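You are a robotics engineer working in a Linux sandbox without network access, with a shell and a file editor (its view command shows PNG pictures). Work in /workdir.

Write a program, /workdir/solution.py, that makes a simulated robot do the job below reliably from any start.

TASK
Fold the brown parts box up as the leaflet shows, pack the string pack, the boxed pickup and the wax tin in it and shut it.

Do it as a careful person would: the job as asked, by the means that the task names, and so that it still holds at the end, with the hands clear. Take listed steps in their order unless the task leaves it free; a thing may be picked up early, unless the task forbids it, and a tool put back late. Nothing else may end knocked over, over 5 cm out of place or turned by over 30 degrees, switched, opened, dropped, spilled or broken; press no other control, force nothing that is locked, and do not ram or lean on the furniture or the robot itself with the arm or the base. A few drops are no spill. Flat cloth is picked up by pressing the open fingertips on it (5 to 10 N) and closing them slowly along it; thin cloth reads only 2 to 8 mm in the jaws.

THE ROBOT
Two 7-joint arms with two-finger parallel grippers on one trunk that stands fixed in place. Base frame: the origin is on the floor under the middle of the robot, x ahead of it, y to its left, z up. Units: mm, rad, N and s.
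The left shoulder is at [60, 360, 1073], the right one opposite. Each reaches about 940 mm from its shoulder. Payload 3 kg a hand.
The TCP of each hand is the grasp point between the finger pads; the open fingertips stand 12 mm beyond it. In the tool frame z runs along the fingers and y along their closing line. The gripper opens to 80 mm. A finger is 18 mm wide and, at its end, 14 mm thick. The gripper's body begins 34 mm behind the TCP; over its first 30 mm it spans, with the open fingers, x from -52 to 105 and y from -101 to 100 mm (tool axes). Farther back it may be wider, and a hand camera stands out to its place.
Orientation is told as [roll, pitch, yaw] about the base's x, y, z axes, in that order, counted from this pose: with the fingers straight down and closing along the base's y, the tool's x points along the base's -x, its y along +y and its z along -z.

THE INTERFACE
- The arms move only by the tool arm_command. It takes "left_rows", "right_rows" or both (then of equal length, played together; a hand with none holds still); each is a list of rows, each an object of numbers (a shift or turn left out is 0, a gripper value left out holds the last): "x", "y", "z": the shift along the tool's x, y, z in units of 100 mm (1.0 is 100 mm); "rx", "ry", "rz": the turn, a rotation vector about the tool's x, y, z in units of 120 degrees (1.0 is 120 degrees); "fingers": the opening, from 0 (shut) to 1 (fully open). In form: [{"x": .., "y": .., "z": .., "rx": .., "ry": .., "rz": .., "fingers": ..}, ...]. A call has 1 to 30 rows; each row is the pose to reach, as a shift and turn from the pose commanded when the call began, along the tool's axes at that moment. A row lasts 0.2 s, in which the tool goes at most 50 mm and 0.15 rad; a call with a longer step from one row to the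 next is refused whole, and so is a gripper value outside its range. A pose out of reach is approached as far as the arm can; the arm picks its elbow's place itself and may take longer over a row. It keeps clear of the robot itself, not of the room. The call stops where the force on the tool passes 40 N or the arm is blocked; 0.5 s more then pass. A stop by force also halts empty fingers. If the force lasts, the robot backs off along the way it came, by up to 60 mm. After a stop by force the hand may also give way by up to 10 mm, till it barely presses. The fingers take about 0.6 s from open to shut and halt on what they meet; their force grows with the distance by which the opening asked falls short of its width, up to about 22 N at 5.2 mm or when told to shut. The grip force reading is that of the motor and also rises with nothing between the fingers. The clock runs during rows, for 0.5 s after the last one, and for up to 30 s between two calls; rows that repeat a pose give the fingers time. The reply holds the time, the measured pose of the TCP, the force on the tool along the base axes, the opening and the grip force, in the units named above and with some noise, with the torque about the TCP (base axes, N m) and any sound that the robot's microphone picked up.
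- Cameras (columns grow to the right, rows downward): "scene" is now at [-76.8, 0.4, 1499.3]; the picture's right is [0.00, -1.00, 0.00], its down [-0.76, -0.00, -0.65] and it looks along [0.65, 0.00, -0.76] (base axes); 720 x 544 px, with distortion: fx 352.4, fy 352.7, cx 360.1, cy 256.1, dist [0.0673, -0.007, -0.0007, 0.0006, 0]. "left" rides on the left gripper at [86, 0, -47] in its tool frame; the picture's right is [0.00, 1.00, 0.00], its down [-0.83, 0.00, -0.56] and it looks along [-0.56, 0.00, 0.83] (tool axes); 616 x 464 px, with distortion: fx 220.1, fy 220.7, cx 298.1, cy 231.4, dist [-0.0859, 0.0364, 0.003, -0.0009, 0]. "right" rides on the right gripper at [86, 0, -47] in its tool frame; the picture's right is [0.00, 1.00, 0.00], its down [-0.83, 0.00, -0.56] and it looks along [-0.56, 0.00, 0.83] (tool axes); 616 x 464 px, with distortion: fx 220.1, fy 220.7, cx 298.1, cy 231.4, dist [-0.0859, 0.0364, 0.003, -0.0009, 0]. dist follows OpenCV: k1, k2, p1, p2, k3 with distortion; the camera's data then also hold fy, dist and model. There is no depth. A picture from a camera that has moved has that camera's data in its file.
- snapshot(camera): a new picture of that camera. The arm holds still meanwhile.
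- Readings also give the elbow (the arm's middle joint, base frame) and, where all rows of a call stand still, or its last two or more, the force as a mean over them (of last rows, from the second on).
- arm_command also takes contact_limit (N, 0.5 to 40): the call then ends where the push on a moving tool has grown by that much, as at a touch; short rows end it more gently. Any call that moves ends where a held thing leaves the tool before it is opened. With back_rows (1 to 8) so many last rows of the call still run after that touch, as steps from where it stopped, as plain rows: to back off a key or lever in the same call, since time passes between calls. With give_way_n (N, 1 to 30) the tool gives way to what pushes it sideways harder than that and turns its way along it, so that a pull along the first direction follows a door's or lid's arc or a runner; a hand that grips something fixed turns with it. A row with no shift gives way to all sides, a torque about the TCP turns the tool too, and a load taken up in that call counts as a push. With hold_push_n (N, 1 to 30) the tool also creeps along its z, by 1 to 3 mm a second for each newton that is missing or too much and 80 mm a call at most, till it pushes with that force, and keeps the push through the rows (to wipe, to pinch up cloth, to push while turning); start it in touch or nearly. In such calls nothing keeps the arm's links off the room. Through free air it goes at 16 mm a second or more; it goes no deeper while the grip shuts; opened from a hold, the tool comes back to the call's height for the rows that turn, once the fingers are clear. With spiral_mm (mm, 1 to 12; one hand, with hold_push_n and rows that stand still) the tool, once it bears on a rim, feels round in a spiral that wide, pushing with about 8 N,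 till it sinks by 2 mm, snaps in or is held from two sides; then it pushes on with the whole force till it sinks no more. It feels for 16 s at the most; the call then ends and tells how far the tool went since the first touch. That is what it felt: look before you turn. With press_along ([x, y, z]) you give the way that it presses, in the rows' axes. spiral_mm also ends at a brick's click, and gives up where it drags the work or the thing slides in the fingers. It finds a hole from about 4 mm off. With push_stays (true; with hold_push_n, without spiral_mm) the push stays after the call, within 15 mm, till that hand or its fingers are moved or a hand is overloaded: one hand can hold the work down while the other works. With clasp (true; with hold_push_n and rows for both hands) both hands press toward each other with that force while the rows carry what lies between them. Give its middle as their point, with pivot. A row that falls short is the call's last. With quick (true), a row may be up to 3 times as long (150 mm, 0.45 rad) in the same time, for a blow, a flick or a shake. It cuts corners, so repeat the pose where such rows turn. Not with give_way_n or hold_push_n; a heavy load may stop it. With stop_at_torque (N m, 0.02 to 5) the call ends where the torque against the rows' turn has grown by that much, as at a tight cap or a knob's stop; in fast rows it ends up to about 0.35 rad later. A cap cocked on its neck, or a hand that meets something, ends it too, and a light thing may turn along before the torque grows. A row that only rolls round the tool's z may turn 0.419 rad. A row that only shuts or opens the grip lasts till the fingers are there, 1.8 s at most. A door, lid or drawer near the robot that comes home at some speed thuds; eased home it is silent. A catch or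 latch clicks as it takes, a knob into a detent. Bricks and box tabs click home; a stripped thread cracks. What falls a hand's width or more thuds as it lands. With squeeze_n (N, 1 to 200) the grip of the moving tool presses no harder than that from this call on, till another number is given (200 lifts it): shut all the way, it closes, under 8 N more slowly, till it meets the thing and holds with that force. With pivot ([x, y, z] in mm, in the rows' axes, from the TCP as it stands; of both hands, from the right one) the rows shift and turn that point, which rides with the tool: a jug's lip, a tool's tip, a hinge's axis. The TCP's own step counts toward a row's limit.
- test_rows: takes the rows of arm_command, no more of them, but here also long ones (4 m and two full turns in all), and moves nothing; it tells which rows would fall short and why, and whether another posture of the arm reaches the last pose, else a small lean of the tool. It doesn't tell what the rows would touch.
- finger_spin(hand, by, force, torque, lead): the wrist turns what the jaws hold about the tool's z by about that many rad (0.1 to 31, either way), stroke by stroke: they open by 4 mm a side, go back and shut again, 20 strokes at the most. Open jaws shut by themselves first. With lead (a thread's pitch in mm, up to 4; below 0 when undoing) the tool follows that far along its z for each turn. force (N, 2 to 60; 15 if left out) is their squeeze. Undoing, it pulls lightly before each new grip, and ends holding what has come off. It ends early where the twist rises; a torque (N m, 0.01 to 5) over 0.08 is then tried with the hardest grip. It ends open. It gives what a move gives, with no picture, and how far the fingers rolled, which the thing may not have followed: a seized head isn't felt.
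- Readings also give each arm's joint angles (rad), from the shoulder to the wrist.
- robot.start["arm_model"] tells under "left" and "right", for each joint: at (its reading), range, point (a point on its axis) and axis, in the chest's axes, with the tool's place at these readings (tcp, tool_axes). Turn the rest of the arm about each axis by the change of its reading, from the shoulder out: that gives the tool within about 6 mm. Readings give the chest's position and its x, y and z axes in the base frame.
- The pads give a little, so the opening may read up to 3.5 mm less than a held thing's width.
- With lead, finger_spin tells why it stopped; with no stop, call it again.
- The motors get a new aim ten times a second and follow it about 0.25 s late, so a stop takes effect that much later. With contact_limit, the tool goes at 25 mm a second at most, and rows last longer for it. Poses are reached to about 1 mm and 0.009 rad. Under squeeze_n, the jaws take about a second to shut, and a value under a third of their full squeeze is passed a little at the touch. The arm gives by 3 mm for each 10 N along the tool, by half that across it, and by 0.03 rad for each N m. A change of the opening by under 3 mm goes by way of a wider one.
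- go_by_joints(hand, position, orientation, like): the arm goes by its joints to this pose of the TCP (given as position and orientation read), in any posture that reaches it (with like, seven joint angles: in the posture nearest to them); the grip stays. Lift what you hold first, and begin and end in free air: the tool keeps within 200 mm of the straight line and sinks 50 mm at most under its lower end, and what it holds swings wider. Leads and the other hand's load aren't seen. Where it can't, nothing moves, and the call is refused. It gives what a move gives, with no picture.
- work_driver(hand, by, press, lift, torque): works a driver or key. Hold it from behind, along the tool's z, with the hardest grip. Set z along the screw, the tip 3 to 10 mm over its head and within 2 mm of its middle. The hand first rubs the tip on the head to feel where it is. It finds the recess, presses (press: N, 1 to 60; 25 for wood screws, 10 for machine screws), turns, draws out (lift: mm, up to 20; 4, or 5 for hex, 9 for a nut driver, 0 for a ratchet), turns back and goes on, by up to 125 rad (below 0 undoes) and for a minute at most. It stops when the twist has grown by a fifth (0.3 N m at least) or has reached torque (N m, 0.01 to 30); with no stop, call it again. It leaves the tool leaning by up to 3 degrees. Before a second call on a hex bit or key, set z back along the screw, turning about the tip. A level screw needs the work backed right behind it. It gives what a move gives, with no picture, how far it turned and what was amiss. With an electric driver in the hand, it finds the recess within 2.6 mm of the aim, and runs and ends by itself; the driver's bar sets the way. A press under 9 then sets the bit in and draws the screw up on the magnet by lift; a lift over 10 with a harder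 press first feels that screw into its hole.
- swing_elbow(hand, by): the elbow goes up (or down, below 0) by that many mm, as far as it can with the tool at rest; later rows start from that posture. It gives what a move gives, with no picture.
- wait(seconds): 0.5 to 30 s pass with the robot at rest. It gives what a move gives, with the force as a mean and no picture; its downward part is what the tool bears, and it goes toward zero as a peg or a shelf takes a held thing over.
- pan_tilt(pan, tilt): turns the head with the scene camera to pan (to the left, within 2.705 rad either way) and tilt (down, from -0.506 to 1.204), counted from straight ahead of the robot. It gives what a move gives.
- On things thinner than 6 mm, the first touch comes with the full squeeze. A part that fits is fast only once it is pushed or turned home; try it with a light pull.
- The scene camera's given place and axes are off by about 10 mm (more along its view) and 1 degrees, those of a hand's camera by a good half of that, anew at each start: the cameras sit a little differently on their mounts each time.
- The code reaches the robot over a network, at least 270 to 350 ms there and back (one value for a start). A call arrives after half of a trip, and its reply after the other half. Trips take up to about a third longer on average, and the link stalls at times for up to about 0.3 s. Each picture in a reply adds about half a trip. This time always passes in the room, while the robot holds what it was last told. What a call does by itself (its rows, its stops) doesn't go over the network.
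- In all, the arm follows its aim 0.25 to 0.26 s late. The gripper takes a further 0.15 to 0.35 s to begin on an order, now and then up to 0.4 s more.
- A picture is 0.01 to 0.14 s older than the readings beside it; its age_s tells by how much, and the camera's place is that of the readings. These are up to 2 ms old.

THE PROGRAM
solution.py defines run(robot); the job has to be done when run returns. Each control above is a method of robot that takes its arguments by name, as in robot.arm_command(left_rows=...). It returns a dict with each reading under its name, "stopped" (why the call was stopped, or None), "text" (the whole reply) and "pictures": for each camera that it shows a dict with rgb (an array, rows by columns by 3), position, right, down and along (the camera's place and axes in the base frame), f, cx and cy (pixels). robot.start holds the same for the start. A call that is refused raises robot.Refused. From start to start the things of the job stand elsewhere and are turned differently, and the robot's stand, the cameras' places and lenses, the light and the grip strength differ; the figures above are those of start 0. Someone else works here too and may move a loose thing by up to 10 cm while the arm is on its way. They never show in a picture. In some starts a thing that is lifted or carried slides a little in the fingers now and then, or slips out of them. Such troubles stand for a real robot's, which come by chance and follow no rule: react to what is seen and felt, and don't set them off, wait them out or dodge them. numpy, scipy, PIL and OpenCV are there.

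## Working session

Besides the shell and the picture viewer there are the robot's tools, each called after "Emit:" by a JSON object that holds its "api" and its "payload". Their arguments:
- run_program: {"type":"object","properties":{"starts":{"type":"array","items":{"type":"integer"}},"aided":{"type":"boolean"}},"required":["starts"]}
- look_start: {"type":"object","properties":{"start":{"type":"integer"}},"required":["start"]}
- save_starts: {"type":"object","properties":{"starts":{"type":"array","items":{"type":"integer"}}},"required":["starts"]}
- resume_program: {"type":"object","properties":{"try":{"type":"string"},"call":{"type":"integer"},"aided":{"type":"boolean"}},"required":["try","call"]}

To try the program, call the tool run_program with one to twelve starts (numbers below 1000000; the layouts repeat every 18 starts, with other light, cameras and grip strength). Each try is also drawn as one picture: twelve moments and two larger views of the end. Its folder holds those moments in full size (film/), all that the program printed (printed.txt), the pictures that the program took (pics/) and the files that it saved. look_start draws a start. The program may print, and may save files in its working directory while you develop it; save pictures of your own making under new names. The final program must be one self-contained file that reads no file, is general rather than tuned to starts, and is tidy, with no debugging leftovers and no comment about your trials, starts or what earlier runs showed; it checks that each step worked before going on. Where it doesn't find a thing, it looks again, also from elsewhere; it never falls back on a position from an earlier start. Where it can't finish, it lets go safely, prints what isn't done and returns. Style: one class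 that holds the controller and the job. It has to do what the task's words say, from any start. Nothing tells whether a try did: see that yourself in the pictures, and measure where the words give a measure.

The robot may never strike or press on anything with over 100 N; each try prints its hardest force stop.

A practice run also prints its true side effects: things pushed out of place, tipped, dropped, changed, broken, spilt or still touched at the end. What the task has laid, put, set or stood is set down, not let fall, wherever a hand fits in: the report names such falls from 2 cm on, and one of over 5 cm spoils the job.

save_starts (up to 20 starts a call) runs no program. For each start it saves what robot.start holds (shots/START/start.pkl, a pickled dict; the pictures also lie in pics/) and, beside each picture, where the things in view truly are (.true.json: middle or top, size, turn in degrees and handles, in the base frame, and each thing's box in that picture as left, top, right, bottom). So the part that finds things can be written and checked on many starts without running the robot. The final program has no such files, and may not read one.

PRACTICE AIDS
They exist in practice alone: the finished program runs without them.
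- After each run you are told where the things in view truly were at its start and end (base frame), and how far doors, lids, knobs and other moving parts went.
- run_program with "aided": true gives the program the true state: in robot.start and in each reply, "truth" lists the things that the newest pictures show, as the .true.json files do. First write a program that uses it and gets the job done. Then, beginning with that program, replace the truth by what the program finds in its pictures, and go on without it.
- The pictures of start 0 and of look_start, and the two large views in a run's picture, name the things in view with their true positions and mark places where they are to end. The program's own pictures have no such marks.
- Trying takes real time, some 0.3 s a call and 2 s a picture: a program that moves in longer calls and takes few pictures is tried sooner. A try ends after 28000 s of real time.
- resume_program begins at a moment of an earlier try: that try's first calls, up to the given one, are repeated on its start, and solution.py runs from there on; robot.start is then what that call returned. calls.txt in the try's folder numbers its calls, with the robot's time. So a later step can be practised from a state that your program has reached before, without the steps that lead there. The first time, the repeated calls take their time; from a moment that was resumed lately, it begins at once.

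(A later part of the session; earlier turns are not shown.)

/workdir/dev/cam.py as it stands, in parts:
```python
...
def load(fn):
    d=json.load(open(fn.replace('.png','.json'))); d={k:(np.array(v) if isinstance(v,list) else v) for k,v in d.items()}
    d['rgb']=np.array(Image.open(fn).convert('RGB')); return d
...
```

Emit:
{"api": "resume_program", "payload": {"try": "runs/006_start3", "call": 11, "aided": true}}

```text
start 3: the program ran to its end; ended at 168 s after 32 calls; force stops 0; side effects: order is still touched; picture: runs/007_start3/film.png
truly, at the start (base frame, mm): brown parts box middle [488.0, -1.0, 741.0], turned -3.0 degrees; string pack middle [741.0, 136.0, 748.0], turned 98.0 degrees; brown parts box inside top [488.0, 1.0, 743.0], turned -3.0 degrees; boxed pickup middle [748.0, 3.0, 750.0], turned 65.0 degrees; wax tin middle [707.0, -123.0, 749.0], turned -172.0 degrees; brown parts box right lid wing middle [592.0, 185.0, 741.0], turned to 0.0 degrees (shut 90.0, open 0.0); brown parts box lid flap middle [500.0, 273.0, 741.0], turned to 0.0 degrees (shut 90.0, open 0.0); brown parts box lid middle [496.0, 186.0, 741.0], turned to -0.0 degrees (shut 90.0, open 0.0); brown parts box right back ear middle [598.0, 90.0, 741.0], turned to 0.0 degrees (shut 90.0, open 0.0); brown parts box inner wall middle [481.0, -152.0, 741.0], turned to 0.0 degrees (shut 90.0, open 0.0); brown parts box wall top middle [482.0, -125.0, 741.0], turned to -0.0 degrees (shut 90.0, open 0.0); brown parts box back wall middle [492.0, 95.0, 741.0], turned to -0.0 degrees (shut 90.0, open 0.0); brown parts box front wall middle [483.0, -97.0, 741.0], turned to -0.0 degrees (shut 90.0, open 0.0); brown parts box right front ear middle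 [589.0, -103.0, 741.0], turned to -0.0 degrees (shut 90.0, open 0.0); brown parts box left lid wing middle [401.0, 194.0, 741.0], turned to 0.0 degrees (shut 90.0, open 0.0); pin block middle [768.0, 465.0, 749.0], turned -90.0 degrees
truly, at the end (base frame, mm): brown parts box middle [493.0, -3.0, 741.0], turned -3.0 degrees; string pack middle [741.0, 136.0, 748.0], turned 98.0 degrees; brown parts box inside top [493.0, -1.0, 743.0], turned -3.0 degrees; wax tin middle [707.0, -123.0, 749.0], turned -172.0 degrees; brown parts box right side middle [599.0, -8.0, 742.0], turned to 1.3 degrees (shut 90.0, open 0.0); brown parts box left side middle [404.0, 2.0, 765.0], turned to 71.4 degrees (shut 90.0, open 0.0); brown parts box right back ear middle [604.0, 87.0, 742.0], turned to 0.2 degrees (shut 90.0, open 0.0); brown parts box left back ear middle [409.0, 97.0, 765.0], turned to 0.0 degrees (shut 90.0, open 0.0); brown parts box back wall middle [498.0, 93.0, 742.0], turned to 0.5 degrees (shut 90.0, open 0.0); brown parts box right front ear middle [594.0, -106.0, 742.0], turned to -0.0 degrees (shut 90.0, open 0.0); brown parts box left front ear middle [399.0, -96.0, 765.0], turned to -0.0 degrees (shut 90.0, open 0.0); brown parts box front wall middle [488.0, -99.0, 742.0], turned to 0.0 degrees (shut 90.0, open 0.0); brown parts box wall top middle [487.0, -127.0, 742.0], turned to -0.0 degrees (shut 90.0, open 0.0); brown parts box right lid wing middle [598.0, 182.0, 742.0], turned to 0.1 degrees (shut 90.0, open 0.0); brown parts box left lid wing middle [407.0, 192.0, 742.0], turned to -0.0 degrees (shut 90.0, open 0.0); brown parts box lid middle [503.0, 184.0, 742.0], turned to -0.6 degrees (shut 90.0, open 0.0)
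truly, parts that move: brown parts box right lid wing turns from 90 (shut) to 0 (open) degrees: 0 at the start, 0 to 0.1 on the way, 0.1 at the end; brown parts box lid flap turns from 90 (shut) to 0 (open) degrees: 0 at the start, 0 to 0 on the way, 0 at the end; brown parts box lid turns from 90 (shut) to 0 (open) degrees: -0 at the start, -0.6 to -0 on the way, -0.6 at the end; brown parts box right back ear turns from 90 (shut) to 0 (open) degrees: 0 at the start, 0 to 0.2 on the way, 0.2 at the end; brown parts box inner wall turns from 90 (shut) to 0 (open) degrees: 0 at the start, 0 to 0 on the way, -0 at the end; brown parts box wall top turns from 90 (shut) to 0 (open) degrees: -0 at the start, -0 to -0 on the way, -0 at the end; brown parts box back wall turns from 90 (shut) to 0 (open) degrees: -0 at the start, -0 to 0.6 on the way, 0.5 at the end; brown parts box front wall turns from 90 (shut) to 0 (open) degrees: -0 at the start, -0 to 0.1 on the way, 0 at the end
push t25 L[63.3 20.9  6.5] F[-0.8  1.8 24.3] R[-137.    21.8    0.3] F[-9.4 -0.9  2.1] box[2.  0.1 1. ] y-3 t0  
[-135.6   21.9   -0.3]
arc t27 L[65.6 21.   6.4] F[ 4.4  1.7 25.3] R[-102.    21.8   47.6] F[-5.9 -1.6  6.7] box[5.  0.3 1. ] y-3 t0 Ls=71 Rs=2 
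off t31 R[-140.5   21.6   47.4] F[ 1.6 -0.  -0.1] box[5.  0.3 1. ] y-3 t0 Ls=33 Rs=2 
down t33 R[-142.7   19.6    2.5] F[ 0.   0.  -0.3] box[5.  0.3 1. ] y-3 t0 Ls=33 Rs=2 
u-105 t42 R[-105.    21.8   14.2] F[-3.   1.5  2.7] box[5.  0.3 1. ] y-3 t0 Ls=70 Rs=2 
back t45 R[-129.3   21.8    0.5] F[ 0.3  0.3 -0.1] box[ 5.  -0.7  1. ] y-3 t0 Ls=40 Rs=2 
u-100 t51 R[-100.6   21.    18.8] F[-2.6  1.6  0. ] box[ 5.  -0.7  1. ] y-3 t0 Ls=76 Rs=2 
back t54 R[-130.    20.4    2.5] F[ 0.1 -0.9 -0.2] box[ 5.  -0.7  1. ] y-3 t0 Ls=41 Rs=2 
u-90 t60 R[-90.   20.6  26.5] F[-1.6 -0.4 -0.3] box[ 5.  -0.7  1. ] y-3 t0 Ls=87 Rs=2 
back t63 R[-128.1   21.2    1.9] F[-0.2  0.8 -0.2] box[ 5.  -0.7  1. ] y-3 t0 Ls=49 Rs=2 
u-80 t70 R[-81.1  20.2  26.8] F[-4.4 -0.1 -0.1] box[ 5.  -0.7  1. ] y-3 t0 Ls=103 Rs=2 
back t73 R[-130.1   21.7    2.2] F[-0.1  0.8  0.1] box[ 5.  -0.7  1. ] y-3 t0 Ls=58 Rs=2 
u-70 t80 R[-74.8  20.5  25.7] F[-4.   0.3  1.9] box[ 5.  -0.7  1. ] y-3 t0 Ls=117 Rs=1 
back t83 R[-133.4   17.7    0.4] F[ 0.9 -1.1  0.7] box[ 5.  -0.7  1. ] y-3 t0 Ls=67 Rs=1 
u-60 t91 R[-73.9  19.9  22.5] F[-4.3  0.8  0.6] box[ 5.  -0.7  1. ] y-3 t0 Ls=123 Rs=1 
back t94 R[-141.    21.     0.4] F[ 4.2 -1.6  8. ] box[ 5.  -0.7  1. ] y-3 t0 Ls=72 Rs=1 
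w t106 L[65.5 20.6  6.5] F[ 2.5  0.4 25.8] R[-141.    21.     0.4] F[ 5.4 -2.2  7.4] box[ 5.  -0.7  1. ] y-3 t0 Ls=72 Rs=1 
w t137 L[65.3 20.5  6.5] F[ 0.9  0.6 25.1] R[-141.    21.1    0.4] F[ 3.7 -2.4  7.6] box[ 5.  -0.7  1. ] y-3 t0 Ls=71 Rs=1 
w t168 L[64.8 20.3  6.3] F[ 2.2 -0.2 25.9] R[-141.1   21.2    0.4] F[ 3.8 -1.4  7.9] box[ 4.  -0.8  1. ] y-3 t0 Ls=71 Rs=1
```

```bash
cd /workdir
cat > dev/base1.py <<'E'
import numpy as np, time, pickle
from scipy.spatial.transform import Rotation as Rot
R0=np.diag([-1.,1,-1]); rad=np.radians; A=lambda *a: np.array(a,float); Z=A(0,0,1)
np.set_printoptions(precision=1,suppress=True,linewidth=200)
TIP=12.4
def rpy(r,p,y): return Rot.from_euler('xyz',[r,p,y]).as_matrix()@R0
def rot(ax,deg): return Rot.from_euler(ax,deg,degrees=True).as_matrix()
def sin(a): return np.sin(rad(a))
def cos(a): return np.cos(rad(a))
def O(yaw=0,tu=0,tv=0): return Rot.from_rotvec(rad([-tv,tu,0])).as_matrix()@rot('z',yaw)@R0
def unO(R,h):
    b=-R[:,2]; n=np.hypot(*b[:2]); t=np.degrees(np.arctan2(n,b[2]))*b[:2]/max(n,1e-9)
    M=Rot.from_rotvec(rad([-t[1],t[0],0])).as_matrix().T@R@R0; y=np.degrees(np.arctan2(M[1,0],M[0,0]))
    m=-60 if h=='left' else 60
    return A((y-m+180)%360-180+m,*t)
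SH={'left side':'Ls','right side':'Rs','left front ear':'LFe','right front ear':'RFe','left back ear':'LBe','right back ear':'RBe','front wall':'F','wall top':'T','inner wall':'I','back wall':'B','lid':'Lid','left lid wing':'Lw','right lid wing':'Rw','lid flap':'Fl'}
def f0(v): return '['+' '.join(f'{x:.0f}' for x in v)+']'
def f1(v): return '['+' '.join(f'{x:.1f}' for x in v)+']'
class C:
    def __init__(s,robot):
        s.r=robot; s.last=robot.start; s.T={}; s.n=0; s.seen={}
        if 'left_position' not in s.last: s.wait()
        s.cmd={}
        for h in ('left','right'): s.sync(h)
        s.take(s.last); s.frame()
    def take(s,r):
        t=r.get('truth'); s.now={}
        for x in t or []: s.T[x['name']]=x; s.now[x['name']]=x
    def frame(s):
        b=s.T.get('brown parts box'); y=b['yaw']
        ax=[np.degrees(np.arctan2(x['axis'][1],x['axis'][0])) for n,x in s.now.items() if 'axis' in x and n[16:] in('left side','right side','front wall','back wall','lid','wall top','inner wall','lid flap')]
        if ax: y=(y+y+np.mean([(a-y+45)%90-45 for a in ax]))/2
        s.o=np.array([*b['centre'][:2],740.]); s.B=rot('z',y)
    def ang(s,all=False):
        b=s.now.get('brown parts box')
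        o=f"box{f0(s.B.T@(np.array(b['centre'])-s.o))}y{b['yaw']:.0f}t{b['tilt']} " if b else ''
        for k,v in SH.items():
            x=s.now.get('brown parts box '+k)
            if x and (all or abs(x['now']-s.seen.get(k,0))>1.5): o+=f"{v}={x['now']:.0f} "; s.seen[k]=x['now']
        return o
    def log(s,tag,*hs,all=False):
        o=f"#{s.n} {tag} "
        for h in hs: o+=f"{h[0].upper()}{f0(s.tip(h))} F{f1(s.force(h))} "
        print(o+s.ang(all))
    def force(s,h): return s.B.T@np.array(s.last[h+'_contact_force'])
    def snap(s,c):
        r=s.r.snapshot(camera=c); s.n+=1; s.take(r); return r['pictures'][c]
    def meas(s,h): return np.array(s.last[h+'_position'],float), rpy(*s.last[h+'_orientation'])
    def tip(s,h,cmd=False):
        p,R=s.cmd[h] if cmd else s.meas(h); return s.B.T@(p+R[:,2]*TIP-s.o)
    def ori(s,h): return unO(s.B.T@s.cmd[h][1],h)
    def path(s,h,pts,g=None,step=45,hold=0,**k):
        """pts: (tip[, (yaw,tu,tv)[, opening]]) in the box frame"""
        P=[]; q0=s.tip(h,1); o0=s.ori(h); g0=g
        for w in pts:
            if not isinstance(w,tuple): w=(w,)
            q=np.array(w[0],float); o=o0 if len(w)<2 or w[1] is None else np.array(w[1],float); g1=w[2] if len(w)>2 else g0
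            if g0 is None: g0=g1
            n=int(max(1,np.ceil(np.linalg.norm(q-q0)/step),np.ceil((abs(o-o0)[0]+np.linalg.norm((o-o0)[1:]))/8)))
            for i in range(1,n+1):
                R=s.B@O(*(o0+(o-o0)*i/n)); P.append((s.o+s.B@(q0+(q-q0)*i/n)-TIP*R[:,2],R,None if g1 is None else g0+(g1-g0)*i/n))
            q0,o0,g0=q,o,g1
        P+= [P[-1]]*hold
        pa=k.pop('press_along',None)
        while P:
            p0,Ra=s.cmd[h]; rows=[]; n=0
            if pa is not None: k['press_along']=[float(x) for x in Ra.T@s.B@np.array(pa,float)]
            for p,R,gg in P[:30]:
                b=Rot.from_matrix(Ra.T@R).as_rotvec()
                if np.linalg.norm(b)>2.0: break
                row=dict(zip(['x','y','z','rx','ry','rz'],map(float,[*(Ra.T@(p-p0)/100),*(b/rad(120))])))
                if gg is not None: row['fingers']=float(gg/80)
                rows.append(row); n+=1
            s.last=s.r.arm_command(**{h+'_rows':rows},**k); s.n+=1; s.take(s.last)
            for l in s.last['text'].split('\n'):
                if not l.startswith(('t:','left_','right_','chest','head','left joints','right joints','stops so')) and 'changed by as much' not in l: print(f'   !#{s.n}',l[:260])
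            if s.last['stopped'] or 'hold_push_n' in k or 'give_way_n' in k:
                s.sync(h)
                if s.last['stopped']: break
            else:
                s.cmd[h]=P[n-1][:2]
                e=s.tip(h)-s.tip(h,1)
                if np.linalg.norm(e)>7: print(f'   !#{s.n} short',h,f0(e),f0(s.tip(h)),f1(s.last[h+'_joint angles'])); s.sync(h); break
            P=P[n:]
        return s.last
    def sync(s,h):
        p,R=s.meas(h); f=R.T@np.array(s.last[h+'_contact_force'])
        s.cmd[h]=(p-R@(f*[.15,.15,.3]),R)
    def go(s,h,q,o=None,**k): return s.path(h,[(q,o)],**k)
    def by(s,h,d,o=None,**k): return s.go(h,s.tip(h,1)+d,o,**k)
    def fine(s,h,q,o=None,**k):
        s.go(h,q,o,hold=1,**k); o=s.ori(h)
        s.cmd[h]=s.meas(h); return s.go(h,q,o,hold=1)
    def wait(s,t=.5): s.last=s.r.wait(seconds=t); s.n+=1; s.take(s.last)
    def travel(s,h,q,o,z=90,g=0):
        t=s.tip(h,1); q=A(*q)
        s.path(h,[A(t[0],t[1],max(z,t[2]))]); s.path(h,[(A(q[0],q[1],max(z,q[2])),o)],g=g)
        if q[2]<z: s.fine(h,q,o)
    def park(s,h,o=None):
        sg=1 if h=='left' else -1
        s.travel(h,[-20,sg*260,200],s.ori(h)*[1,0,0] if o is None else o,z=110)
    def hold(s,h,q,o,g=0,f=25):
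        s.travel(h,[*q,14],o,g=g)
        s.go(h,[*q,-3],contact_limit=4,step=2)
        s.by(h,0*Z,hold=6,hold_push_n=f,push_stays=True,press_along=-Z)
    def release(s,h):
        s.sync(h); s.by(h,Z*15,step=5)
    def edge_lift(s,h,H,d,L,o,top=72):
        H=A(*H,0); d=A(*d,0); q=H-d*(L+8.5+4)
        s.travel(h,q+8*Z,o)
        s.go(h,q-3*Z,contact_limit=2,step=1.2)
        s.by(h,0*Z,hold=8,hold_push_n=12,press_along=d); s.log('push',h)
        q=s.tip(h,1); r=L-3
        s.path(h,[q+d*r*(1-cos(a))+Z*r*sin(a) for a in np.linspace(0,top,7)[1:]]); s.log('arc',h)
        s.go(h,H-d*(L+14)+Z*(s.tip(h)[2]+3),step=12); s.log('off')
    def fold(s,h,H,d,L,o,o2,top,r=27,shift=(0,0),t=2):
        H=A(*H,0)+A(*shift,0); d=A(*d,0); o=A(*o); o2=A(*o2)
        s.fine(h,H-d*(L+12)+4*Z,o)
        pts=[(H+d*(-L*cos(a)-1.5*sin(a)-8.5)+Z*max(4,L*sin(a)-(L-r)),o) for a in (30,45,60,75,90)]
        for a in np.linspace(90,top,7)[1:]:
            oo=o+(o2-o)*min(1,(a-90)/30); lean=-oo[1:]@d[:2]
            pts.append((H+d*(-r*cos(a)-1.5*sin(a)-8.5*cos(lean))+Z*(1.5+r*sin(a)-1.5*cos(a)-8.5*sin(lean)),oo))
        s.path(h,pts,step=6); s.wait(t); s.log('fold',h)
        s.path(h,[(H-d*25+Z*(r+8),o),(H-d*35+Z*70,o)],step=12); s.log('set')
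E
cat > dev/t1.py <<'E'
def sides(c):
    c.park('right',(0,0,0))
    c.travel('left',[0,50,230],(0,-25,0)); c.snap('left'); c.frame()
    c.hold('left',[45,20],(-180,8,0))
    c.edge_lift('right',[-81.5,20],[1,0],49.5,(0,0,0)); c.frame()
    c.fold('right',[-81.5,20],[1,0],49.5,(0,0,0),(0,-15,0),150,shift=(0,-50))
    c.park('right'); c.release('left'); c.park('left'); c.frame()
    c.hold('right',[-40,-20],(0,0,0)); c.log('hold','right')
    c.edge_lift('left',[81.5,-20],[-1,0],49.5,(-180,0,0)); c.frame()
    c.fold('left',[81.5,-20],[-1,0],49.5,(-180,0,0),(-180,15,0),150,shift=(0,50),t=20)
    c.park('left'); c.release('right'); c.park('right'); c.frame(); c.log('sides',all=True)
def ear(c,h,su,sv,yaw,top=145,r=40,z=22):
    H=A(su*81.5,sv*68.3,z); pts=[]
    for a in np.arange(0,top+1,top/12):
        e=A(-su*sin(a),sv*cos(a),0); n=A(su*cos(a),sv*sin(a),0)
        corner=A(14*np.clip(4*n[0],-1,1),8.5*np.clip(4*n[1],-1,1),0)
        pts.append(H+e*r+n*1.5+corner)
    c.travel(h,pts[0]+A(su*16,0,0),(yaw,0,0))
    c.path(h,pts,step=12,hold=5); c.log('ear',h)
    c.path(h,[pts[-2],pts[-3],pts[-4],pts[-5]+A(-su*10,0,10),pts[-6]+A(-su*15,0,45)],step=15); c.log('set')
def ears(c):
    c.hold('left',[0,170],(-90,0,0),g=80,f=15); c.frame()
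    for su in(-1,1): ear(c,'right',su,-1,90)
    c.park('right'); c.release('left'); c.park('left')
    c.hold('right',[0,-150],(90,0,0),g=80,f=15); c.frame()
    for su in(-1,1): ear(c,'left',su,1,-90)
    c.park('left'); c.release('right'); c.park('right'); c.log('ears',all=True)
E
cat dev/base1.py dev/t1.py > solution.py; cat >> solution.py <<'E'
def run(robot):
    c=C(robot); sides(c); ears(c)
E
```

```text
(no output)
```

Emit:
{"api": "run_program", "payload": {"starts": [3], "aided": true}}

```text
start 3: the program ran to its end; ended at 210 s after 100 calls; force stops 2, the hardest at 42 N; side effects: none; picture: runs/008_start3/film.png
truly, at the start (base frame, mm): brown parts box middle [488.0, -1.0, 741.0], turned -3.0 degrees; string pack middle [741.0, 136.0, 748.0], turned 98.0 degrees; brown parts box inside top [488.0, 1.0, 743.0], turned -3.0 degrees; boxed pickup middle [748.0, 3.0, 750.0], turned 65.0 degrees; wax tin middle [707.0, -123.0, 749.0], turned -172.0 degrees; brown parts box right lid wing middle [592.0, 185.0, 741.0], turned to 0.0 degrees (shut 90.0, open 0.0); brown parts box lid flap middle [500.0, 273.0, 741.0], turned to 0.0 degrees (shut 90.0, open 0.0); brown parts box lid middle [496.0, 186.0, 741.0], turned to -0.0 degrees (shut 90.0, open 0.0); brown parts box right back ear middle [598.0, 90.0, 741.0], turned to 0.0 degrees (shut 90.0, open 0.0); brown parts box inner wall middle [481.0, -152.0, 741.0], turned to 0.0 degrees (shut 90.0, open 0.0); brown parts box wall top middle [482.0, -125.0, 741.0], turned to -0.0 degrees (shut 90.0, open 0.0); brown parts box back wall middle [492.0, 95.0, 741.0], turned to -0.0 degrees (shut 90.0, open 0.0); brown parts box front wall middle [483.0, -97.0, 741.0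], turned to -0.0 degrees (shut 90.0, open 0.0); brown parts box right front ear middle [589.0, -103.0, 741.0], turned to -0.0 degrees (shut 90.0, open 0.0); brown parts box left lid wing middle [401.0, 194.0, 741.0], turned to 0.0 degrees (shut 90.0, open 0.0); pin block middle [768.0, 465.0, 749.0], turned -90.0 degrees
truly, at the end (base frame, mm): brown parts box middle [492.0, -1.0, 742.0], turned -2.0 degrees; string pack middle [741.0, 136.0, 748.0], turned 98.0 degrees; brown parts box inside top [492.0, 1.0, 743.0], turned -2.0 degrees; boxed pickup middle [748.0, 3.0, 750.0], turned 65.0 degrees; wax tin middle [707.0, -123.0, 749.0], turned -172.0 degrees; brown parts box lid flap middle [504.0, 273.0, 742.0], turned to 0.0 degrees (shut 90.0, open 0.0); brown parts box lid middle [500.0, 186.0, 741.0], turned to 0.0 degrees (shut 90.0, open 0.0); brown parts box inner wall middle [486.0, -152.0, 742.0], turned to 0.2 degrees (shut 90.0, open 0.0); brown parts box left lid wing middle [405.0, 193.0, 742.0], turned to 0.1 degrees (shut 90.0, open 0.0); brown parts box wall top middle [487.0, -125.0, 742.0], turned to -0.2 degrees (shut 90.0, open 0.0); brown parts box right lid wing middle [596.0, 185.0, 742.0], turned to 0.1 degrees (shut 90.0, open 0.0); brown parts box front wall middle [488.0, -97.0, 742.0], turned to -0.0 degrees (shut 90.0, open 0.0); brown parts box back wall middle [496.0, 95.0, 742.0], turned to -0.0 degrees (shut 90.0, open 0.0); brown parts box left front ear middle [382.0, -94.0, 742.0], turned to 0.6 degrees (shut 90.0, open 0.0); brown parts box left back ear middle [390.0, 99.0, 742.0], turned to 0.5 degrees (shut 90.0, open 0.0); brown parts box right front ear middle [594.0, -103.0, 742.0], turned to -0.0 degrees (shut 90.0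, open 0.0)
truly, parts that move: brown parts box right lid wing turns from 90 (shut) to 0 (open) degrees: 0 at the start, 0 to 0.1 on the way, 0.1 at the end; brown parts box lid flap turns from 90 (shut) to 0 (open) degrees: 0 at the start, 0 to 0 on the way, 0 at the end; brown parts box lid turns from 90 (shut) to 0 (open) degrees: -0 at the start, -0 to 0.1 on the way, 0 at the end; brown parts box right back ear turns from 90 (shut) to 0 (open) degrees: 0 at the start, 0 to 0.3 on the way, 0.2 at the end; brown parts box inner wall turns from 90 (shut) to 0 (open) degrees: 0 at the start, 0 to 0.3 on the way, 0.2 at the end; brown parts box wall top turns from 90 (shut) to 0 (open) degrees: -0 at the start, -0.2 to -0 on the way, -0.2 at the end; brown parts box back wall turns from 90 (shut) to 0 (open) degrees: -0 at the start, -0 to 0.1 on the way, -0 at the end; brown parts box front wall turns from 90 (shut) to 0 (open) degrees: -0 at the start, -0 to 0.1 on the way, -0 at the end
 as the arm can: row 1 (row 1: the arm would meet the other arm; short by 32.0 mm and 0.0 rad)
   !#27 short right [-94 217 -86] [-114 -43 114] [0.4 0.1 0.4 2.6 -0.1 0.5 0.9]
#36 hold R[-40 -21 3] F[-6.5 -4.0 24.6] box[0 0 1]y-3t0 
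   !#38 the left forearm leant on something, up to 50 N
   !#38 stopped in row 7 (right hand): the force on the tool passed its limit at 42 N (the readings are from after the stop); the commanded pose is now the measured one
   !#39 left hand out of reach, approached as far as the arm can: row 3 (row 3: the arm would meet the other arm; short by 18.0 mm and 0.0 rad)
   !#39 the left forearm leant on something, up to 19 N
   !#39 stopped in row 3 (left hand): the arm was blocked (arm near the other arm); the commanded pose is now the measured one
   !#40 left hand out of reach, approached as far as the arm can: row 3 (row 3: the arm would meet the other arm; short by 34.0 mm and 0.0 rad)
   !#40 short left [-12 21 26] [132 1 34] [-0.4 1.5 1.3 1.6 -1.5 1.3 -2.0]
   !#41 left hand out of reach, approached as far as the arm can: row 3 (row 3: the arm would meet the other arm; short by 4.0 mm and 0.0 rad)
   !#41 short left [-10 16 30] [131 0 34] [-0.4 1.5 1.3 1.6 -1.5 1.3 -2.0]
   !#42 left hand out of reach, approached as far as the arm can: row 1 (row 1: the arm would meet the robot's body; short by 0.0 mm and 0.0 rad)
#42 push L[131 0 33] F[-0.8 -0.5 -0.1] box[2 0 1]y-3t0 
   !#43 left hand out of reach, approached as far as the arm can: row 2 (row 2: the arm would meet the other arm; short by 9.0 mm and 0.0 rad)
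   !#43 short left [31 1 -33] [130 1 44] [-0.4 1.4 1.3 1.6 -1.4 1.3 -2.0]
#43 arc L[130 1 44] F[0.1 -1.0 0.8] box[2 0 2]y-3t0 
   !#44 left hand out of reach, approached as far as the arm can: row 1 (row 1: the arm would meet the other arm; short by 9.0 mm and 0.0 rad)
   !#44 short left [-15 21 -3] [130 1 44] [-0.4 1.4 1.3 1.6 -1.4 1.3 -2.0]
#44 off box[2 0 2]y-3t0 
#48 fold L[68 29 15] F[0.5 0.4 0.4] box[1 0 1]y-3t0 
#49 set box[1 0 1]y-3t0 
#54 sides box[0 0 1]y-3t0 LFe=1 LBe=1 RBe=0 F=0 T=-0 I=-0 B=0 Lid=-0 Lw=0 Rw=0 Fl=0 
#65 ear R[-44 -45 21] F[0.4 -1.1 0.1] box[0 0 1]y-3t0 
#66 set box[0 0 1]y-3t0 
#71 ear R[44 -43 24] F[0.6 0.0 0.1] box[0 0 1]y-3t0 
#72 set box[0 0 2]y-3t0 
#88 ear L[-45 41 22] F[0.2 1.1 -0.4] box[0 0 2]y-2t0 
#89 set box[0 0 2]y-2t0 
#94 ear L[46 45 25] F[-0.4 0.4 0.6] box[0 0 2]y-2t0 
#95 set box[0 0 2]y-2t0 
#100 ears box[0 0 2]y-2t0 LFe=1 RFe=-0 LBe=0 F=-0 T=-0 I=0 B=-0 Lid=0 Lw=0 Rw=0 Fl=0
```

```bash
cd /workdir; cat $(ls -d runs/* | tail -1)/printed.txt | head -n 22 | cut -c1-200
```

```text
   !#14 right hand out of reach, approached as far as the arm can: row 5 (row 5: the arm would meet the other arm; short by 17.0 mm and 0.0 rad)
   !#14 short right [51 -115 46] [-92 -95 136] [0.3 -0.0 0.4 2.6 0.0 0.5 0.7]
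   !#15 right hand out of reach, approached as far as the arm can: row 1 (row 1: the arm would meet the other arm; short by 42.0 mm and 0.0 rad)
   !#15 short right [51 -114 127] [-93 -94 135] [0.3 -0.0 0.4 2.6 0.0 0.5 0.7]
   !#16 right hand out of reach, approached as far as the arm can: row 1 (row 1: the arm would meet the other arm; short by 41.0 mm and 0.0 rad)
   !#16 short right [51 -114 127] [-93 -94 135] [0.3 -0.0 0.4 2.6 0.0 0.5 0.7]
   !#17 right hand out of reach, approached as far as the arm can: row 2 (row 2: the arm would meet the other arm; short by 4.0 mm and 0.0 rad)
   !#17 short right [10 -22 27] [-93 -94 135] [0.3 -0.0 0.4 2.6 0.0 0.5 0.7]
   !#18 right hand out of reach, approached as far as the arm can: row 1 (row 1: the arm would meet the robot's body; short by 0.0 mm and 0.0 rad)
#18 push R[-93 -94 135] F[0.8 -0.5 -0.7] box[1 0 1]y-3t0 
   !#19 right hand out of reach, approached as far as the arm can: row 1 (row 1: the arm would meet the other arm; short by 9.0 mm and 0.0 rad)
   !#19 short right [-32 -0 -44] [-93 -94 135] [0.3 -0.0 0.4 2.6 0.0 0.5 0.7]
#19 arc R[-93 -94 135] F[-0.1 0.3 -0.5] box[1 0 1]y-3t0 
   !#20 right hand out of reach, approached as far as the arm can: row 1 (row 1: the arm would meet the other arm; short by 12.0 mm and 0.0 rad)
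   !#20 short right [52 -114 -3] [-93 -94 135] [0.3 -0.0 0.4 2.6 0.0 0.5 0.7]
#20 off box[1 0 1]y-3t0 
   !#21 stopped in row 5 (right hand): the force on the tool passed its limit at 40 N (the readings are from after the stop); the commanded pose is now the measured one
   !#23 right hand out of reach, approached as far as the arm can: row 11 (row 11: the arm would meet the other arm; short by 6.0 mm and 0.0 rad)
   !#23 short right [-38 2 10] [-106 -28 24] [0.5 0.4 0.3 2.5 -0.4 0.3 1.1]
#24 fold R[-106 -28 24] F[0.8 -0.1 0.0] box[0 0 1]y-3t0 
#25 set box[0 0 1]y-3t0 
   !#27 right hand out of reach, approached as far as the arm can: row 1 (row 1: the arm would meet the other arm; short by 32.0 mm and 0.0 rad)
```

View /workdir/runs/008_start3/film.png

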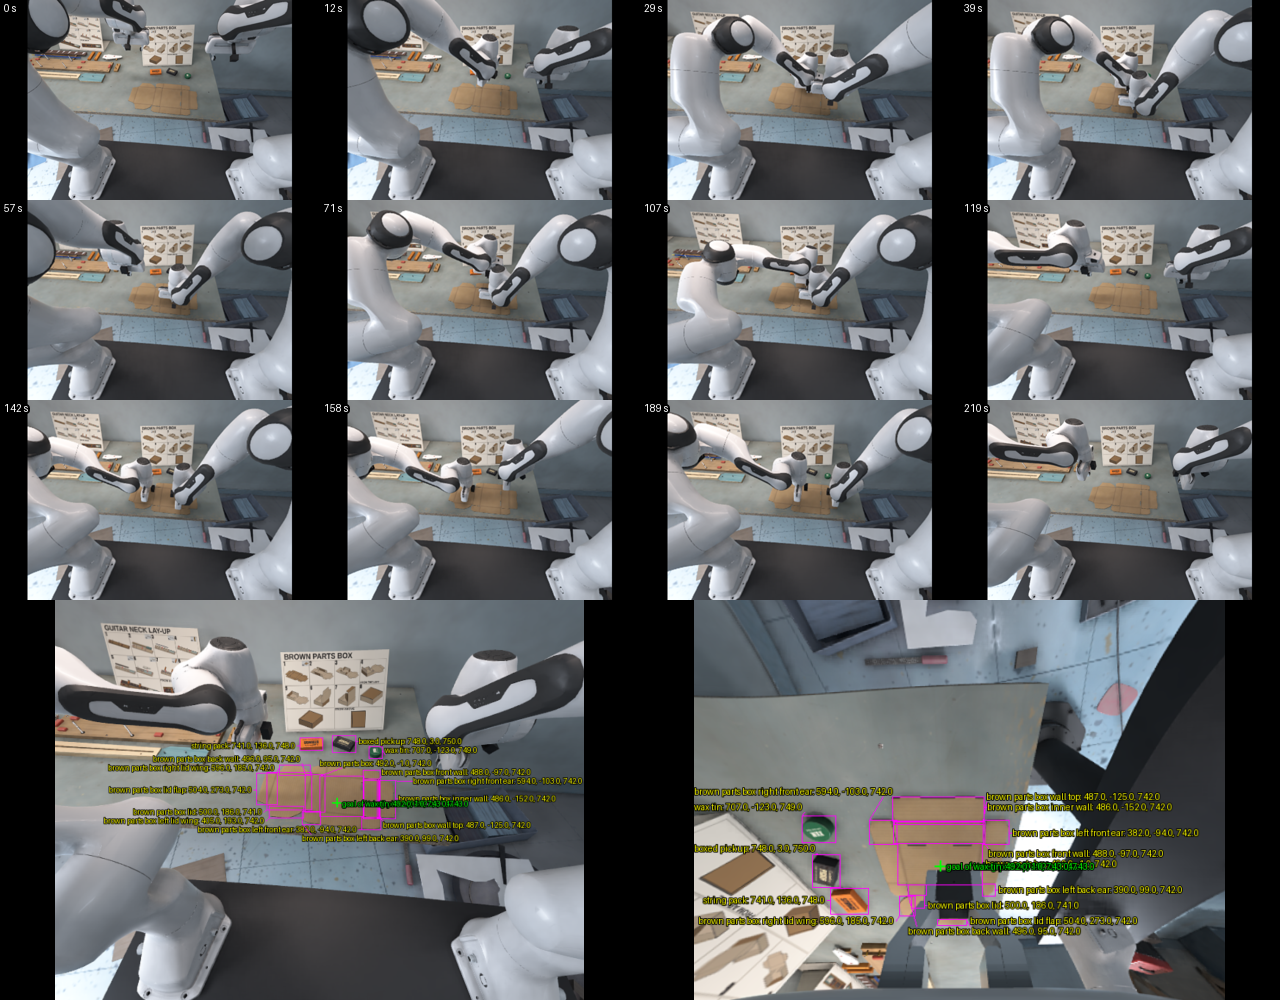

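```bash
cd /workdir; cat > dev/model.py <<'E'
import pickle,json,numpy as np
from base1 import *
AM=pickle.load(open('/workdir/shots/0/start.pkl','rb'))['arm_model']
LAY=[(541,-18,-22),(636,81,18),(503,-6,36),(488,-1,-3),(473,-51,-14),(510,81,21),(476,-234,1),(432,134,16),(594,-37,31),(648,-5,-6),(611,-101,-13),(457,-107,-11),(538,61,18),(543,172,26),(563,-55,21),(607,101,3),(569,88,12),(482,0,13)]
def rv(a,t):
    K=np.array([[0,-a[2],a[1]],[a[2],0,-a[0]],[-a[1],a[0],0]]); return np.eye(3)+np.sin(t)*K+(1-np.cos(t))*K@K
M={h:{k:np.array(v,float) for k,v in AM[h].items()} for h in AM}
def fk(h,q):
    m=M[h]; R=np.eye(3); t=A(0,0,1073); P=[];Ax=[]
    for i in range(7):
        a=m['axis'][i]/np.linalg.norm(m['axis'][i]); p=m['point'][i]; P.append(R@p+t); Ax.append(R@a)
        r=rv(a,q[i]-m['at'][i]); t=t+R@(p-r@p); R=R@r
    return R@m['tcp']+t,R@m['tool_axes'].T,np.array(P),np.array(Ax)
HOME=A(0,0,0,2.2,0,.94,0)
def ik1(h,p,R,q,it=12):
    lo,hi=M[h]['range'].T
    for k in range(it):
        t,Rt,P,Ax=fk(h,q); e=np.r_[(p-t)/300,Rot.from_matrix(R@Rt.T).as_rotvec()]
        if np.linalg.norm(e)<2e-3 and k>1: break
        J=np.r_[np.cross(Ax,t-P).T/300,Ax.T]; w=np.ones(7)
        for _ in range(2):
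            Jw=J*w; Ji=Jw.T@np.linalg.inv(Jw@Jw.T+1e-3*np.eye(6))
            d=Ji@e+(np.eye(7)-Ji@Jw)@((HOME-q)*A(1,1,1,0,.3,0,0)*w)*.1*(k<2)
            bad=(q+d<lo)|(q+d>hi)
            if not bad.any(): break
            w=np.where(bad,.05,1)
        q=np.clip(q+d*min(1,.4/abs(d).max()),lo,hi)
    return q,np.linalg.norm(e)
def ik(h,lay,tip,o):
    q=HOME.copy(); p0=fk(h,q)[0]; B=rot('z',lay[2]); R=B@O(*o); p=A(lay[0],lay[1],740)+B@A(*tip)-TIP*R[:,2]
    for s in np.linspace(0,1,7)[1:]: q,e=ik1(h,p0+(p-p0)*s,rot('z',lay[2]*s)@O(*(A(*o)*s)),q,4 if s<1 else 30)
    return q,e
def line(a,b,r1,r2,n): return [(*(a+(b-a)*s),r1+(r2-r1)*s) for s in np.linspace(0,1,n)]
HAND=np.array(line(A(0,-80,-56),A(0,80,-56),22,22,9)+line(A(0,-70,-85),A(0,70,-85),31,31,7)+line(A(86,0,-55),A(30,0,-90),22,18,4)+line(A(0,0,0),A(0,0,-30),14,20,3)+[(-32,0,-75,20)])
def spheres(h,q):
    t,R,P,Ax=fk(h,q); W=P[4]; f=Ax[4]*np.sign(Ax[4]@(W-P[3])); s=Ax[5]*(1 if h=='right' else -1); z=R[:,2]
    S=line(P[0],P[2],62,60,5)+line(P[3]-45*Ax[3],P[3]+45*Ax[3],62,62,2)+line(W-330*f,W-210*f,58,56,4)+line(W-190*f+35*s,W-70*f+85*s,45,32,4)+line(W-10*f+80*s,W,46,50,4)+line(t-225*z,t-135*z,47,47,5)
    H=np.c_[HAND[:,:3]@R.T+t,HAND[:,3]]
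    return np.r_[np.array(S),H]
def clear(qa,qb):
    a=spheres('left',qa); b=spheres('right',qb)
    return (np.linalg.norm(a[:,None,:3]-b[None,:,:3],axis=2)-a[:,None,3]-b[None,:,3]).min()
def ev(name,L,R,lays=LAY):
    o=[]
    for lay in lays:
        l=L(lay) if callable(L) else L; r=R(lay) if callable(R) else R
        qa,ea=ik('left',lay,*l); qb,eb=ik('right',lay,*r)
        fl=''
        for h,q,e in(('left',qa,ea),('right',qb,eb)):
            m=np.minimum(q-M[h]['range'][:,0],M[h]['range'][:,1]-q)
            if e>.01: fl+=h[0].upper()+'!'
            elif m.min()<.12: fl+=h[0]+str(m.argmin()+1)
            elif q[3]<.7: fl+=h[0]+'~'
        o.append(f'{clear(qa,qb):.0f}{fl}')
    print(name,' '.join(o))
E
cd dev; cat > /tmp/m.py <<'E'
import sys; sys.path.insert(0,'/workdir/dev')
from model import *
l=[LAY[3]]
ev('r4',([57,55,3],(0,0,0)),([-82,-39,23],(0,0,0)),l)
ev('r7',([65,20,6],(0,25,0)),([-74,20,23],(0,0,0)),l)
ev('r8',([45,20,4],(-180,8,0)),([-93,-94,135],(0,0,0)),l)
ev('r8',([45,20,4],(-180,8,0)),([-106,-28,24],(0,-5,0)),l)
print(ik('right',LAY[3],[-93,-94,135],(0,0,0)))
print(ik('right',LAY[3],[-106,-28,24],(0,-15,0)))
print([x[2] for x in LAY])
ev('liftN Lfar',([50,40,8],(0,20,18)),([-140,10,3],(0,0,-15)))
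ev('foldN Lfar',([50,40,8],(0,20,18)),([-62,-50,20],(0,-10,-20)))
ev('foldN Lfar180',([50,40,8],(-180,5,18)),([-62,-50,20],(0,-10,-20)))
ev('foldN Lfar-90',([60,50,8],(-90,0,12)),([-62,-50,20],(0,-10,-20)))
ev('foldN 90-90',([60,50,8],(-90,0,12)),([-62,-50,20],(90,0,-20)))
ev('foldN top',([60,50,8],(90,0,30)),([-62,-50,20],(-90,0,-40)))
ev('foldN 0/90',([60,50,8],(0,20,18)),([-62,-50,20],(90,0,-20)))
ev('liftF L180',([140,-10,3],(-180,0,15)),([-45,-40,8],(0,0,-18)))
ev('liftF L0',([140,-10,3],(0,0,15)),([-45,-40,8],(0,0,-18)))
ev('foldF L180',([62,50,20],(-180,10,20)),([-45,-40,8],(0,0,-18)))
ev('foldF L0',([62,50,20],(0,25,20)),([-45,-40,8],(0,0,-18)))
ev('foldF L-90',([62,50,20],(-90,0,20)),([-45,-40,8],(0,0,-18)))
E
time python3 /tmp/m.py
```

```text
r4 -5
r7 16
r8 -8
r8 2
(array([ 0.3, -0. ,  0.4,  2.6,  0. ,  0.5,  0.7]), np.float64(0.00019381859843550905))
(array([ 0.7,  0.4,  0. ,  2.5, -1.2,  0.2,  1.9]), np.float64(2.2419327523849154e-06))
[-22, 18, 36, -3, -14, 21, 1, 16, 31, -6, -13, -11, 18, 26, 21, 3, 12, 13]
liftN Lfar 80 81 81 81 81 81 17 81 81 81 80l~ 81 81 81 81 81 81 81
foldN Lfar 50 50 50 50 50r6 50 50 50 50 50 50l~ 30 50 50 50 50 50 50
foldN Lfar180 67 75 73 60 70r6 65 80 72 80 67 68 35 69 70 65 68 71 29
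foldN Lfar-90 42 42 42 42 42r6 42 42 42 42 42 42 28 42 42 42 42 42 30
foldN 90-90 61 72 77 45 4 62 56 66 77 75 54 10 64 70 69 71 74 48
foldN top 73 73 73 73 73 73 74 74 74 73 73 73 73 73 74 73 73 74
foldN 0/90 53 54 54 54 53 54 48 54 54 54 51L! 25 54 54 54 54 54 54
liftF L180 35 51 75 52 49 54 5 49 68 34L! 32L! -14 53 53 62 42 52 56
liftF L0 30 46 45 40 38 47 -5 36 48 33L! 26L! -28 48 39 46 34 40 53
foldF L180 66 66 50 66 66 66 39 66 66 66 66 1 66 66 62 66 66 61
foldF L0 43 43 43 43 43 43 43 43 43 42l~ 38L! 34 43 43 43 43 43 43
foldF L-90 22 22 22 22 22 22 22 22 22 22 22 -14 22 22 22 22 22 22
real	0m2.794s
user	0m2.808s
sys	0m0.090s
```

```bash
cd /workdir; python3 - <<'E'
s=open('dev/base1.py').read()
s=s.replace("""s.sync(h); break
            P=P[n:]""","""s.sync(h); raise Stop
            P=P[n:]""").replace("class C:","class Stop(Exception): pass\nclass C:")
s=s.replace("                if s.last['stopped']: break","                if s.last['stopped'] and 'changed by as much' not in s.last['stopped']: raise Stop\n                if s.last['stopped']: break")
i=s.index("    def edge_lift")
s=s[:i]+'''    def corner(s,o,n,g=0):
        """offset from the tip's middle to its part that lies farthest along n"""
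        R=O(*o); return R[:,0]*8.5*np.clip(20*R[:,0]@n,-1,1)+R[:,1]*(13.5+g/2)*np.clip(20*R[:,1]@n,-1,1)
    def edge_lift(s,h,H,d,L,o,top=78):
        H=A(*H,0); d=A(*d,0); q=H-d*(L+4)-s.corner(o,d-Z)
        s.travel(h,q+8*Z,o)
        s.go(h,q-3*Z,contact_limit=2,step=1.2)
        s.by(h,0*Z,hold=9,hold_push_n=12,press_along=d); s.log('push',h)
        q=s.tip(h,1); r=L-3
        s.path(h,[q+d*r*(1-cos(a))+Z*r*sin(a) for a in np.linspace(0,top,7)[1:]]); s.log('arc',h)
        s.by(h,-d*(r*(1-cos(top))+8)+3*Z,step=12); s.log('off')
    def fold(s,h,H,d,L,o,o2,top,r=27,t=2):
        H=A(*H,0); d=A(*d,0); o=A(*o); o2=A(*o2)
        s.fine(h,H-d*(L+2)+3*Z-s.corner(o,d-Z),o)
        pts=[(H+d*(-L*cos(a)-1.5*sin(a))+Z*max(3,L*sin(a)-(L-r))-s.corner(o,d-Z),o) for a in (30,45,60,75,90)]
        for a in np.linspace(90,top,7)[1:]:
            oo=o+(o2-o)*min(1,(a-90)/30)
            pts.append((H+d*(-r*cos(a)-1.5*sin(a))+Z*(1.5+r*sin(a)-1.5*cos(a))-s.corner(oo,d-Z),oo))
        s.path(h,pts,step=6); s.wait(t); s.log('fold',h)
        s.path(h,[(H+Z*(r+8),o2),(H-d*25+Z*(r+8),o),(H-d*35+Z*70,o)],step=12); s.log('set')
'''
open('dev/base1.py','w').write(s)
s=open('dev/t1.py').read()
i=s.index("def ear(")
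s='''def sides(c):
    c.park('right',(0,0,0))
    c.travel('left',[0,50,230],(0,-25,0)); c.snap('left'); c.frame()
    c.hold('left',[50,40],(0,20,18))
    c.edge_lift('right',[-81.5,35],[1,0],49.5,(0,0,-15)); c.frame()
    c.fold('right',[-81.5,-40],[1,0],49.5,(0,0,-18),(0,-10,-20),150)
    c.park('right'); c.release('left'); c.park('left'); c.frame()
    c.hold('right',[-42,-20],(0,0,-18)); c.log('hold','right')
    c.edge_lift('left',[81.5,-20],[-1,0],49.5,(-180,0,18)); c.frame()
    c.fold('left',[81.5,40],[-1,0],49.5,(-180,0,18),(-180,10,20),150,t=20)
    c.park('left'); c.release('right'); c.park('right'); c.frame(); c.log('sides',all=True)
'''+s[i:]
open('dev/t1.py','w').write(s)
E
cat > dev/mk.sh <<'E'
#!/bin/bash
# usage: mk.sh "python statements"
cd /workdir; cat dev/base1.py dev/t1.py > solution.py
cat >> solution.py <<EE
def run(robot):
    c=C(robot)
    try: $1
    except Stop: c.log('STOP','left','right',all=True)
EE
E
chmod +x dev/mk.sh; dev/mk.sh "sides(c); ears(c)"
```

```text
(no output)
```

Emit:
{"api": "run_program", "payload": {"starts": [3], "aided": true}}

```text
start 3: the program ran to its end; ended at 56 s after 29 calls; force stops 0; side effects: none; picture: runs/009_start3/film.png
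truly, at the start (base frame, mm): brown parts box middle [488.0, -1.0, 741.0], turned -3.0 degrees; string pack middle [741.0, 136.0, 748.0], turned 98.0 degrees; brown parts box inside top [488.0, 1.0, 743.0], turned -3.0 degrees; boxed pickup middle [748.0, 3.0, 750.0], turned 65.0 degrees; wax tin middle [707.0, -123.0, 749.0], turned -172.0 degrees; brown parts box right lid wing middle [592.0, 185.0, 741.0], turned to 0.0 degrees (shut 90.0, open 0.0); brown parts box lid flap middle [500.0, 273.0, 741.0], turned to 0.0 degrees (shut 90.0, open 0.0); brown parts box lid middle [496.0, 186.0, 741.0], turned to -0.0 degrees (shut 90.0, open 0.0); brown parts box right back ear middle [598.0, 90.0, 741.0], turned to 0.0 degrees (shut 90.0, open 0.0); brown parts box inner wall middle [481.0, -152.0, 741.0], turned to 0.0 degrees (shut 90.0, open 0.0); brown parts box wall top middle [482.0, -125.0, 741.0], turned to -0.0 degrees (shut 90.0, open 0.0); brown parts box back wall middle [492.0, 95.0, 741.0], turned to -0.0 degrees (shut 90.0, open 0.0); brown parts box front wall middle [483.0, -97.0, 741.0], turned to -0.0 degrees (shut 90.0, open 0.0); brown parts box right front ear middle [589.0, -103.0, 741.0], turned to -0.0 degrees (shut 90.0, open 0.0); brown parts box left lid wing middle [401.0, 194.0, 741.0], turned to 0.0 degrees (shut 90.0, open 0.0); pin block middle [768.0, 465.0, 749.0], turned -90.0 degrees
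truly, at the end (base frame, mm): brown parts box middle [491.0, -2.0, 741.0], turned -1.0 degrees; string pack middle [741.0, 136.0, 748.0], turned 98.0 degrees; brown parts box inside top [491.0, -1.0, 743.0], turned -1.0 degrees; boxed pickup middle [748.0, 3.0, 750.0], turned 65.0 degrees; wax tin middle [707.0, -123.0, 749.0], turned -172.0 degrees; brown parts box lid flap middle [495.0, 271.0, 741.0], turned to 0.0 degrees (shut 90.0, open 0.0); brown parts box lid middle [494.0, 185.0, 742.0], turned to -0.0 degrees (shut 90.0, open 0.0); brown parts box left lid wing middle [398.0, 189.0, 742.0], turned to -0.0 degrees (shut 90.0, open 0.0); brown parts box inner wall middle [489.0, -154.0, 742.0], turned to -0.0 degrees (shut 90.0, open 0.0); brown parts box right lid wing middle [589.0, 187.0, 742.0], turned to 0.1 degrees (shut 90.0, open 0.0); brown parts box wall top middle [489.0, -126.0, 742.0], turned to -0.0 degrees (shut 90.0, open 0.0); brown parts box left front ear middle [403.0, -98.0, 765.0], turned to -0.9 degrees (shut 90.0, open 0.0); brown parts box left back ear middle [405.0, 95.0, 765.0], turned to -1.0 degrees (shut 90.0, open 0.0); brown parts box back wall middle [492.0, 94.0, 742.0], turned to 0.0 degrees (shut 90.0, open 0.0); brown parts box front wall middle [490.0, -99.0, 742.0], turned to 0.1 degrees (shut 90.0, open 0.0); brown parts box right back ear middle [598.0, 92.0, 742.0], turned to 0.1 degrees (shut 90.0, open 0.0)
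truly, parts that move: brown parts box right lid wing turns from 90 (shut) to 0 (open) degrees: 0 at the start, 0 to 0.1 on the way, 0.1 at the end; brown parts box lid flap turns from 90 (shut) to 0 (open) degrees: 0 at the start, 0 to 0 on the way, 0 at the end; brown parts box lid turns from 90 (shut) to 0 (open) degrees: -0 at the start, -0.2 to -0 on the way, -0 at the end; brown parts box right back ear turns from 90 (shut) to 0 (open) degrees: 0 at the start, 0 to 0.1 on the way, 0.1 at the end; brown parts box inner wall turns from 90 (shut) to 0 (open) degrees: 0 at the start, 0 to 0 on the way, -0 at the end; brown parts box wall top turns from 90 (shut) to 0 (open) degrees: -0 at the start, -0 to -0 on the way, -0 at the end; brown parts box back wall turns from 90 (shut) to 0 (open) degrees: -0 at the start, -0 to 0.2 on the way, 0 at the end; brown parts box front wall turns from 90 (shut) to 0 (open) degrees: -0 at the start, -0 to 0.1 on the way, 0.1 at the end
#17 push R[-138 48 4] F[-10.1 0.3 4.3] box[1 0 1]y-3t0 
#18 arc R[-97 49 51] F[-4.8 -2.1 7.1] box[3 0 1]y-3t0 Ls=77 
#19 off box[3 0 1]y-3t0 Ls=37 
#23 fold R[-65 -30 22] F[-8.3 -2.1 6.6] box[2 -2 1]y-1t0 Ls=140 LFe=-11 LBe=-11 
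#24 set box[3 -2 1]y-1t0 Ls=78 LFe=-1 LBe=-1 
   !#29 short left [-0 -1 -7] [-20 259 193] [-0.1 -0.1 0.3 2.6 0.1 0.7 0.1]
#29 STOP L[-20 259 193] F[-0.4 -0.7 0.0] R[-18 -261 201] F[0.5 -0.3 0.3] box[0 -1 1]y-1t0 LFe=-1 LBe=-1 RBe=0 F=0 T=-0 I=-0 B=0 Lid=-0 Lw=-0 Rw=0 Fl=0
```

```bash
cd /workdir; sed -i "s/if np.linalg.norm(e)>7:/if 'out of reach' in s.last['text']:/" dev/base1.py; dev/mk.sh "sides(c); ears(c)"
```

```text
(no output)
```

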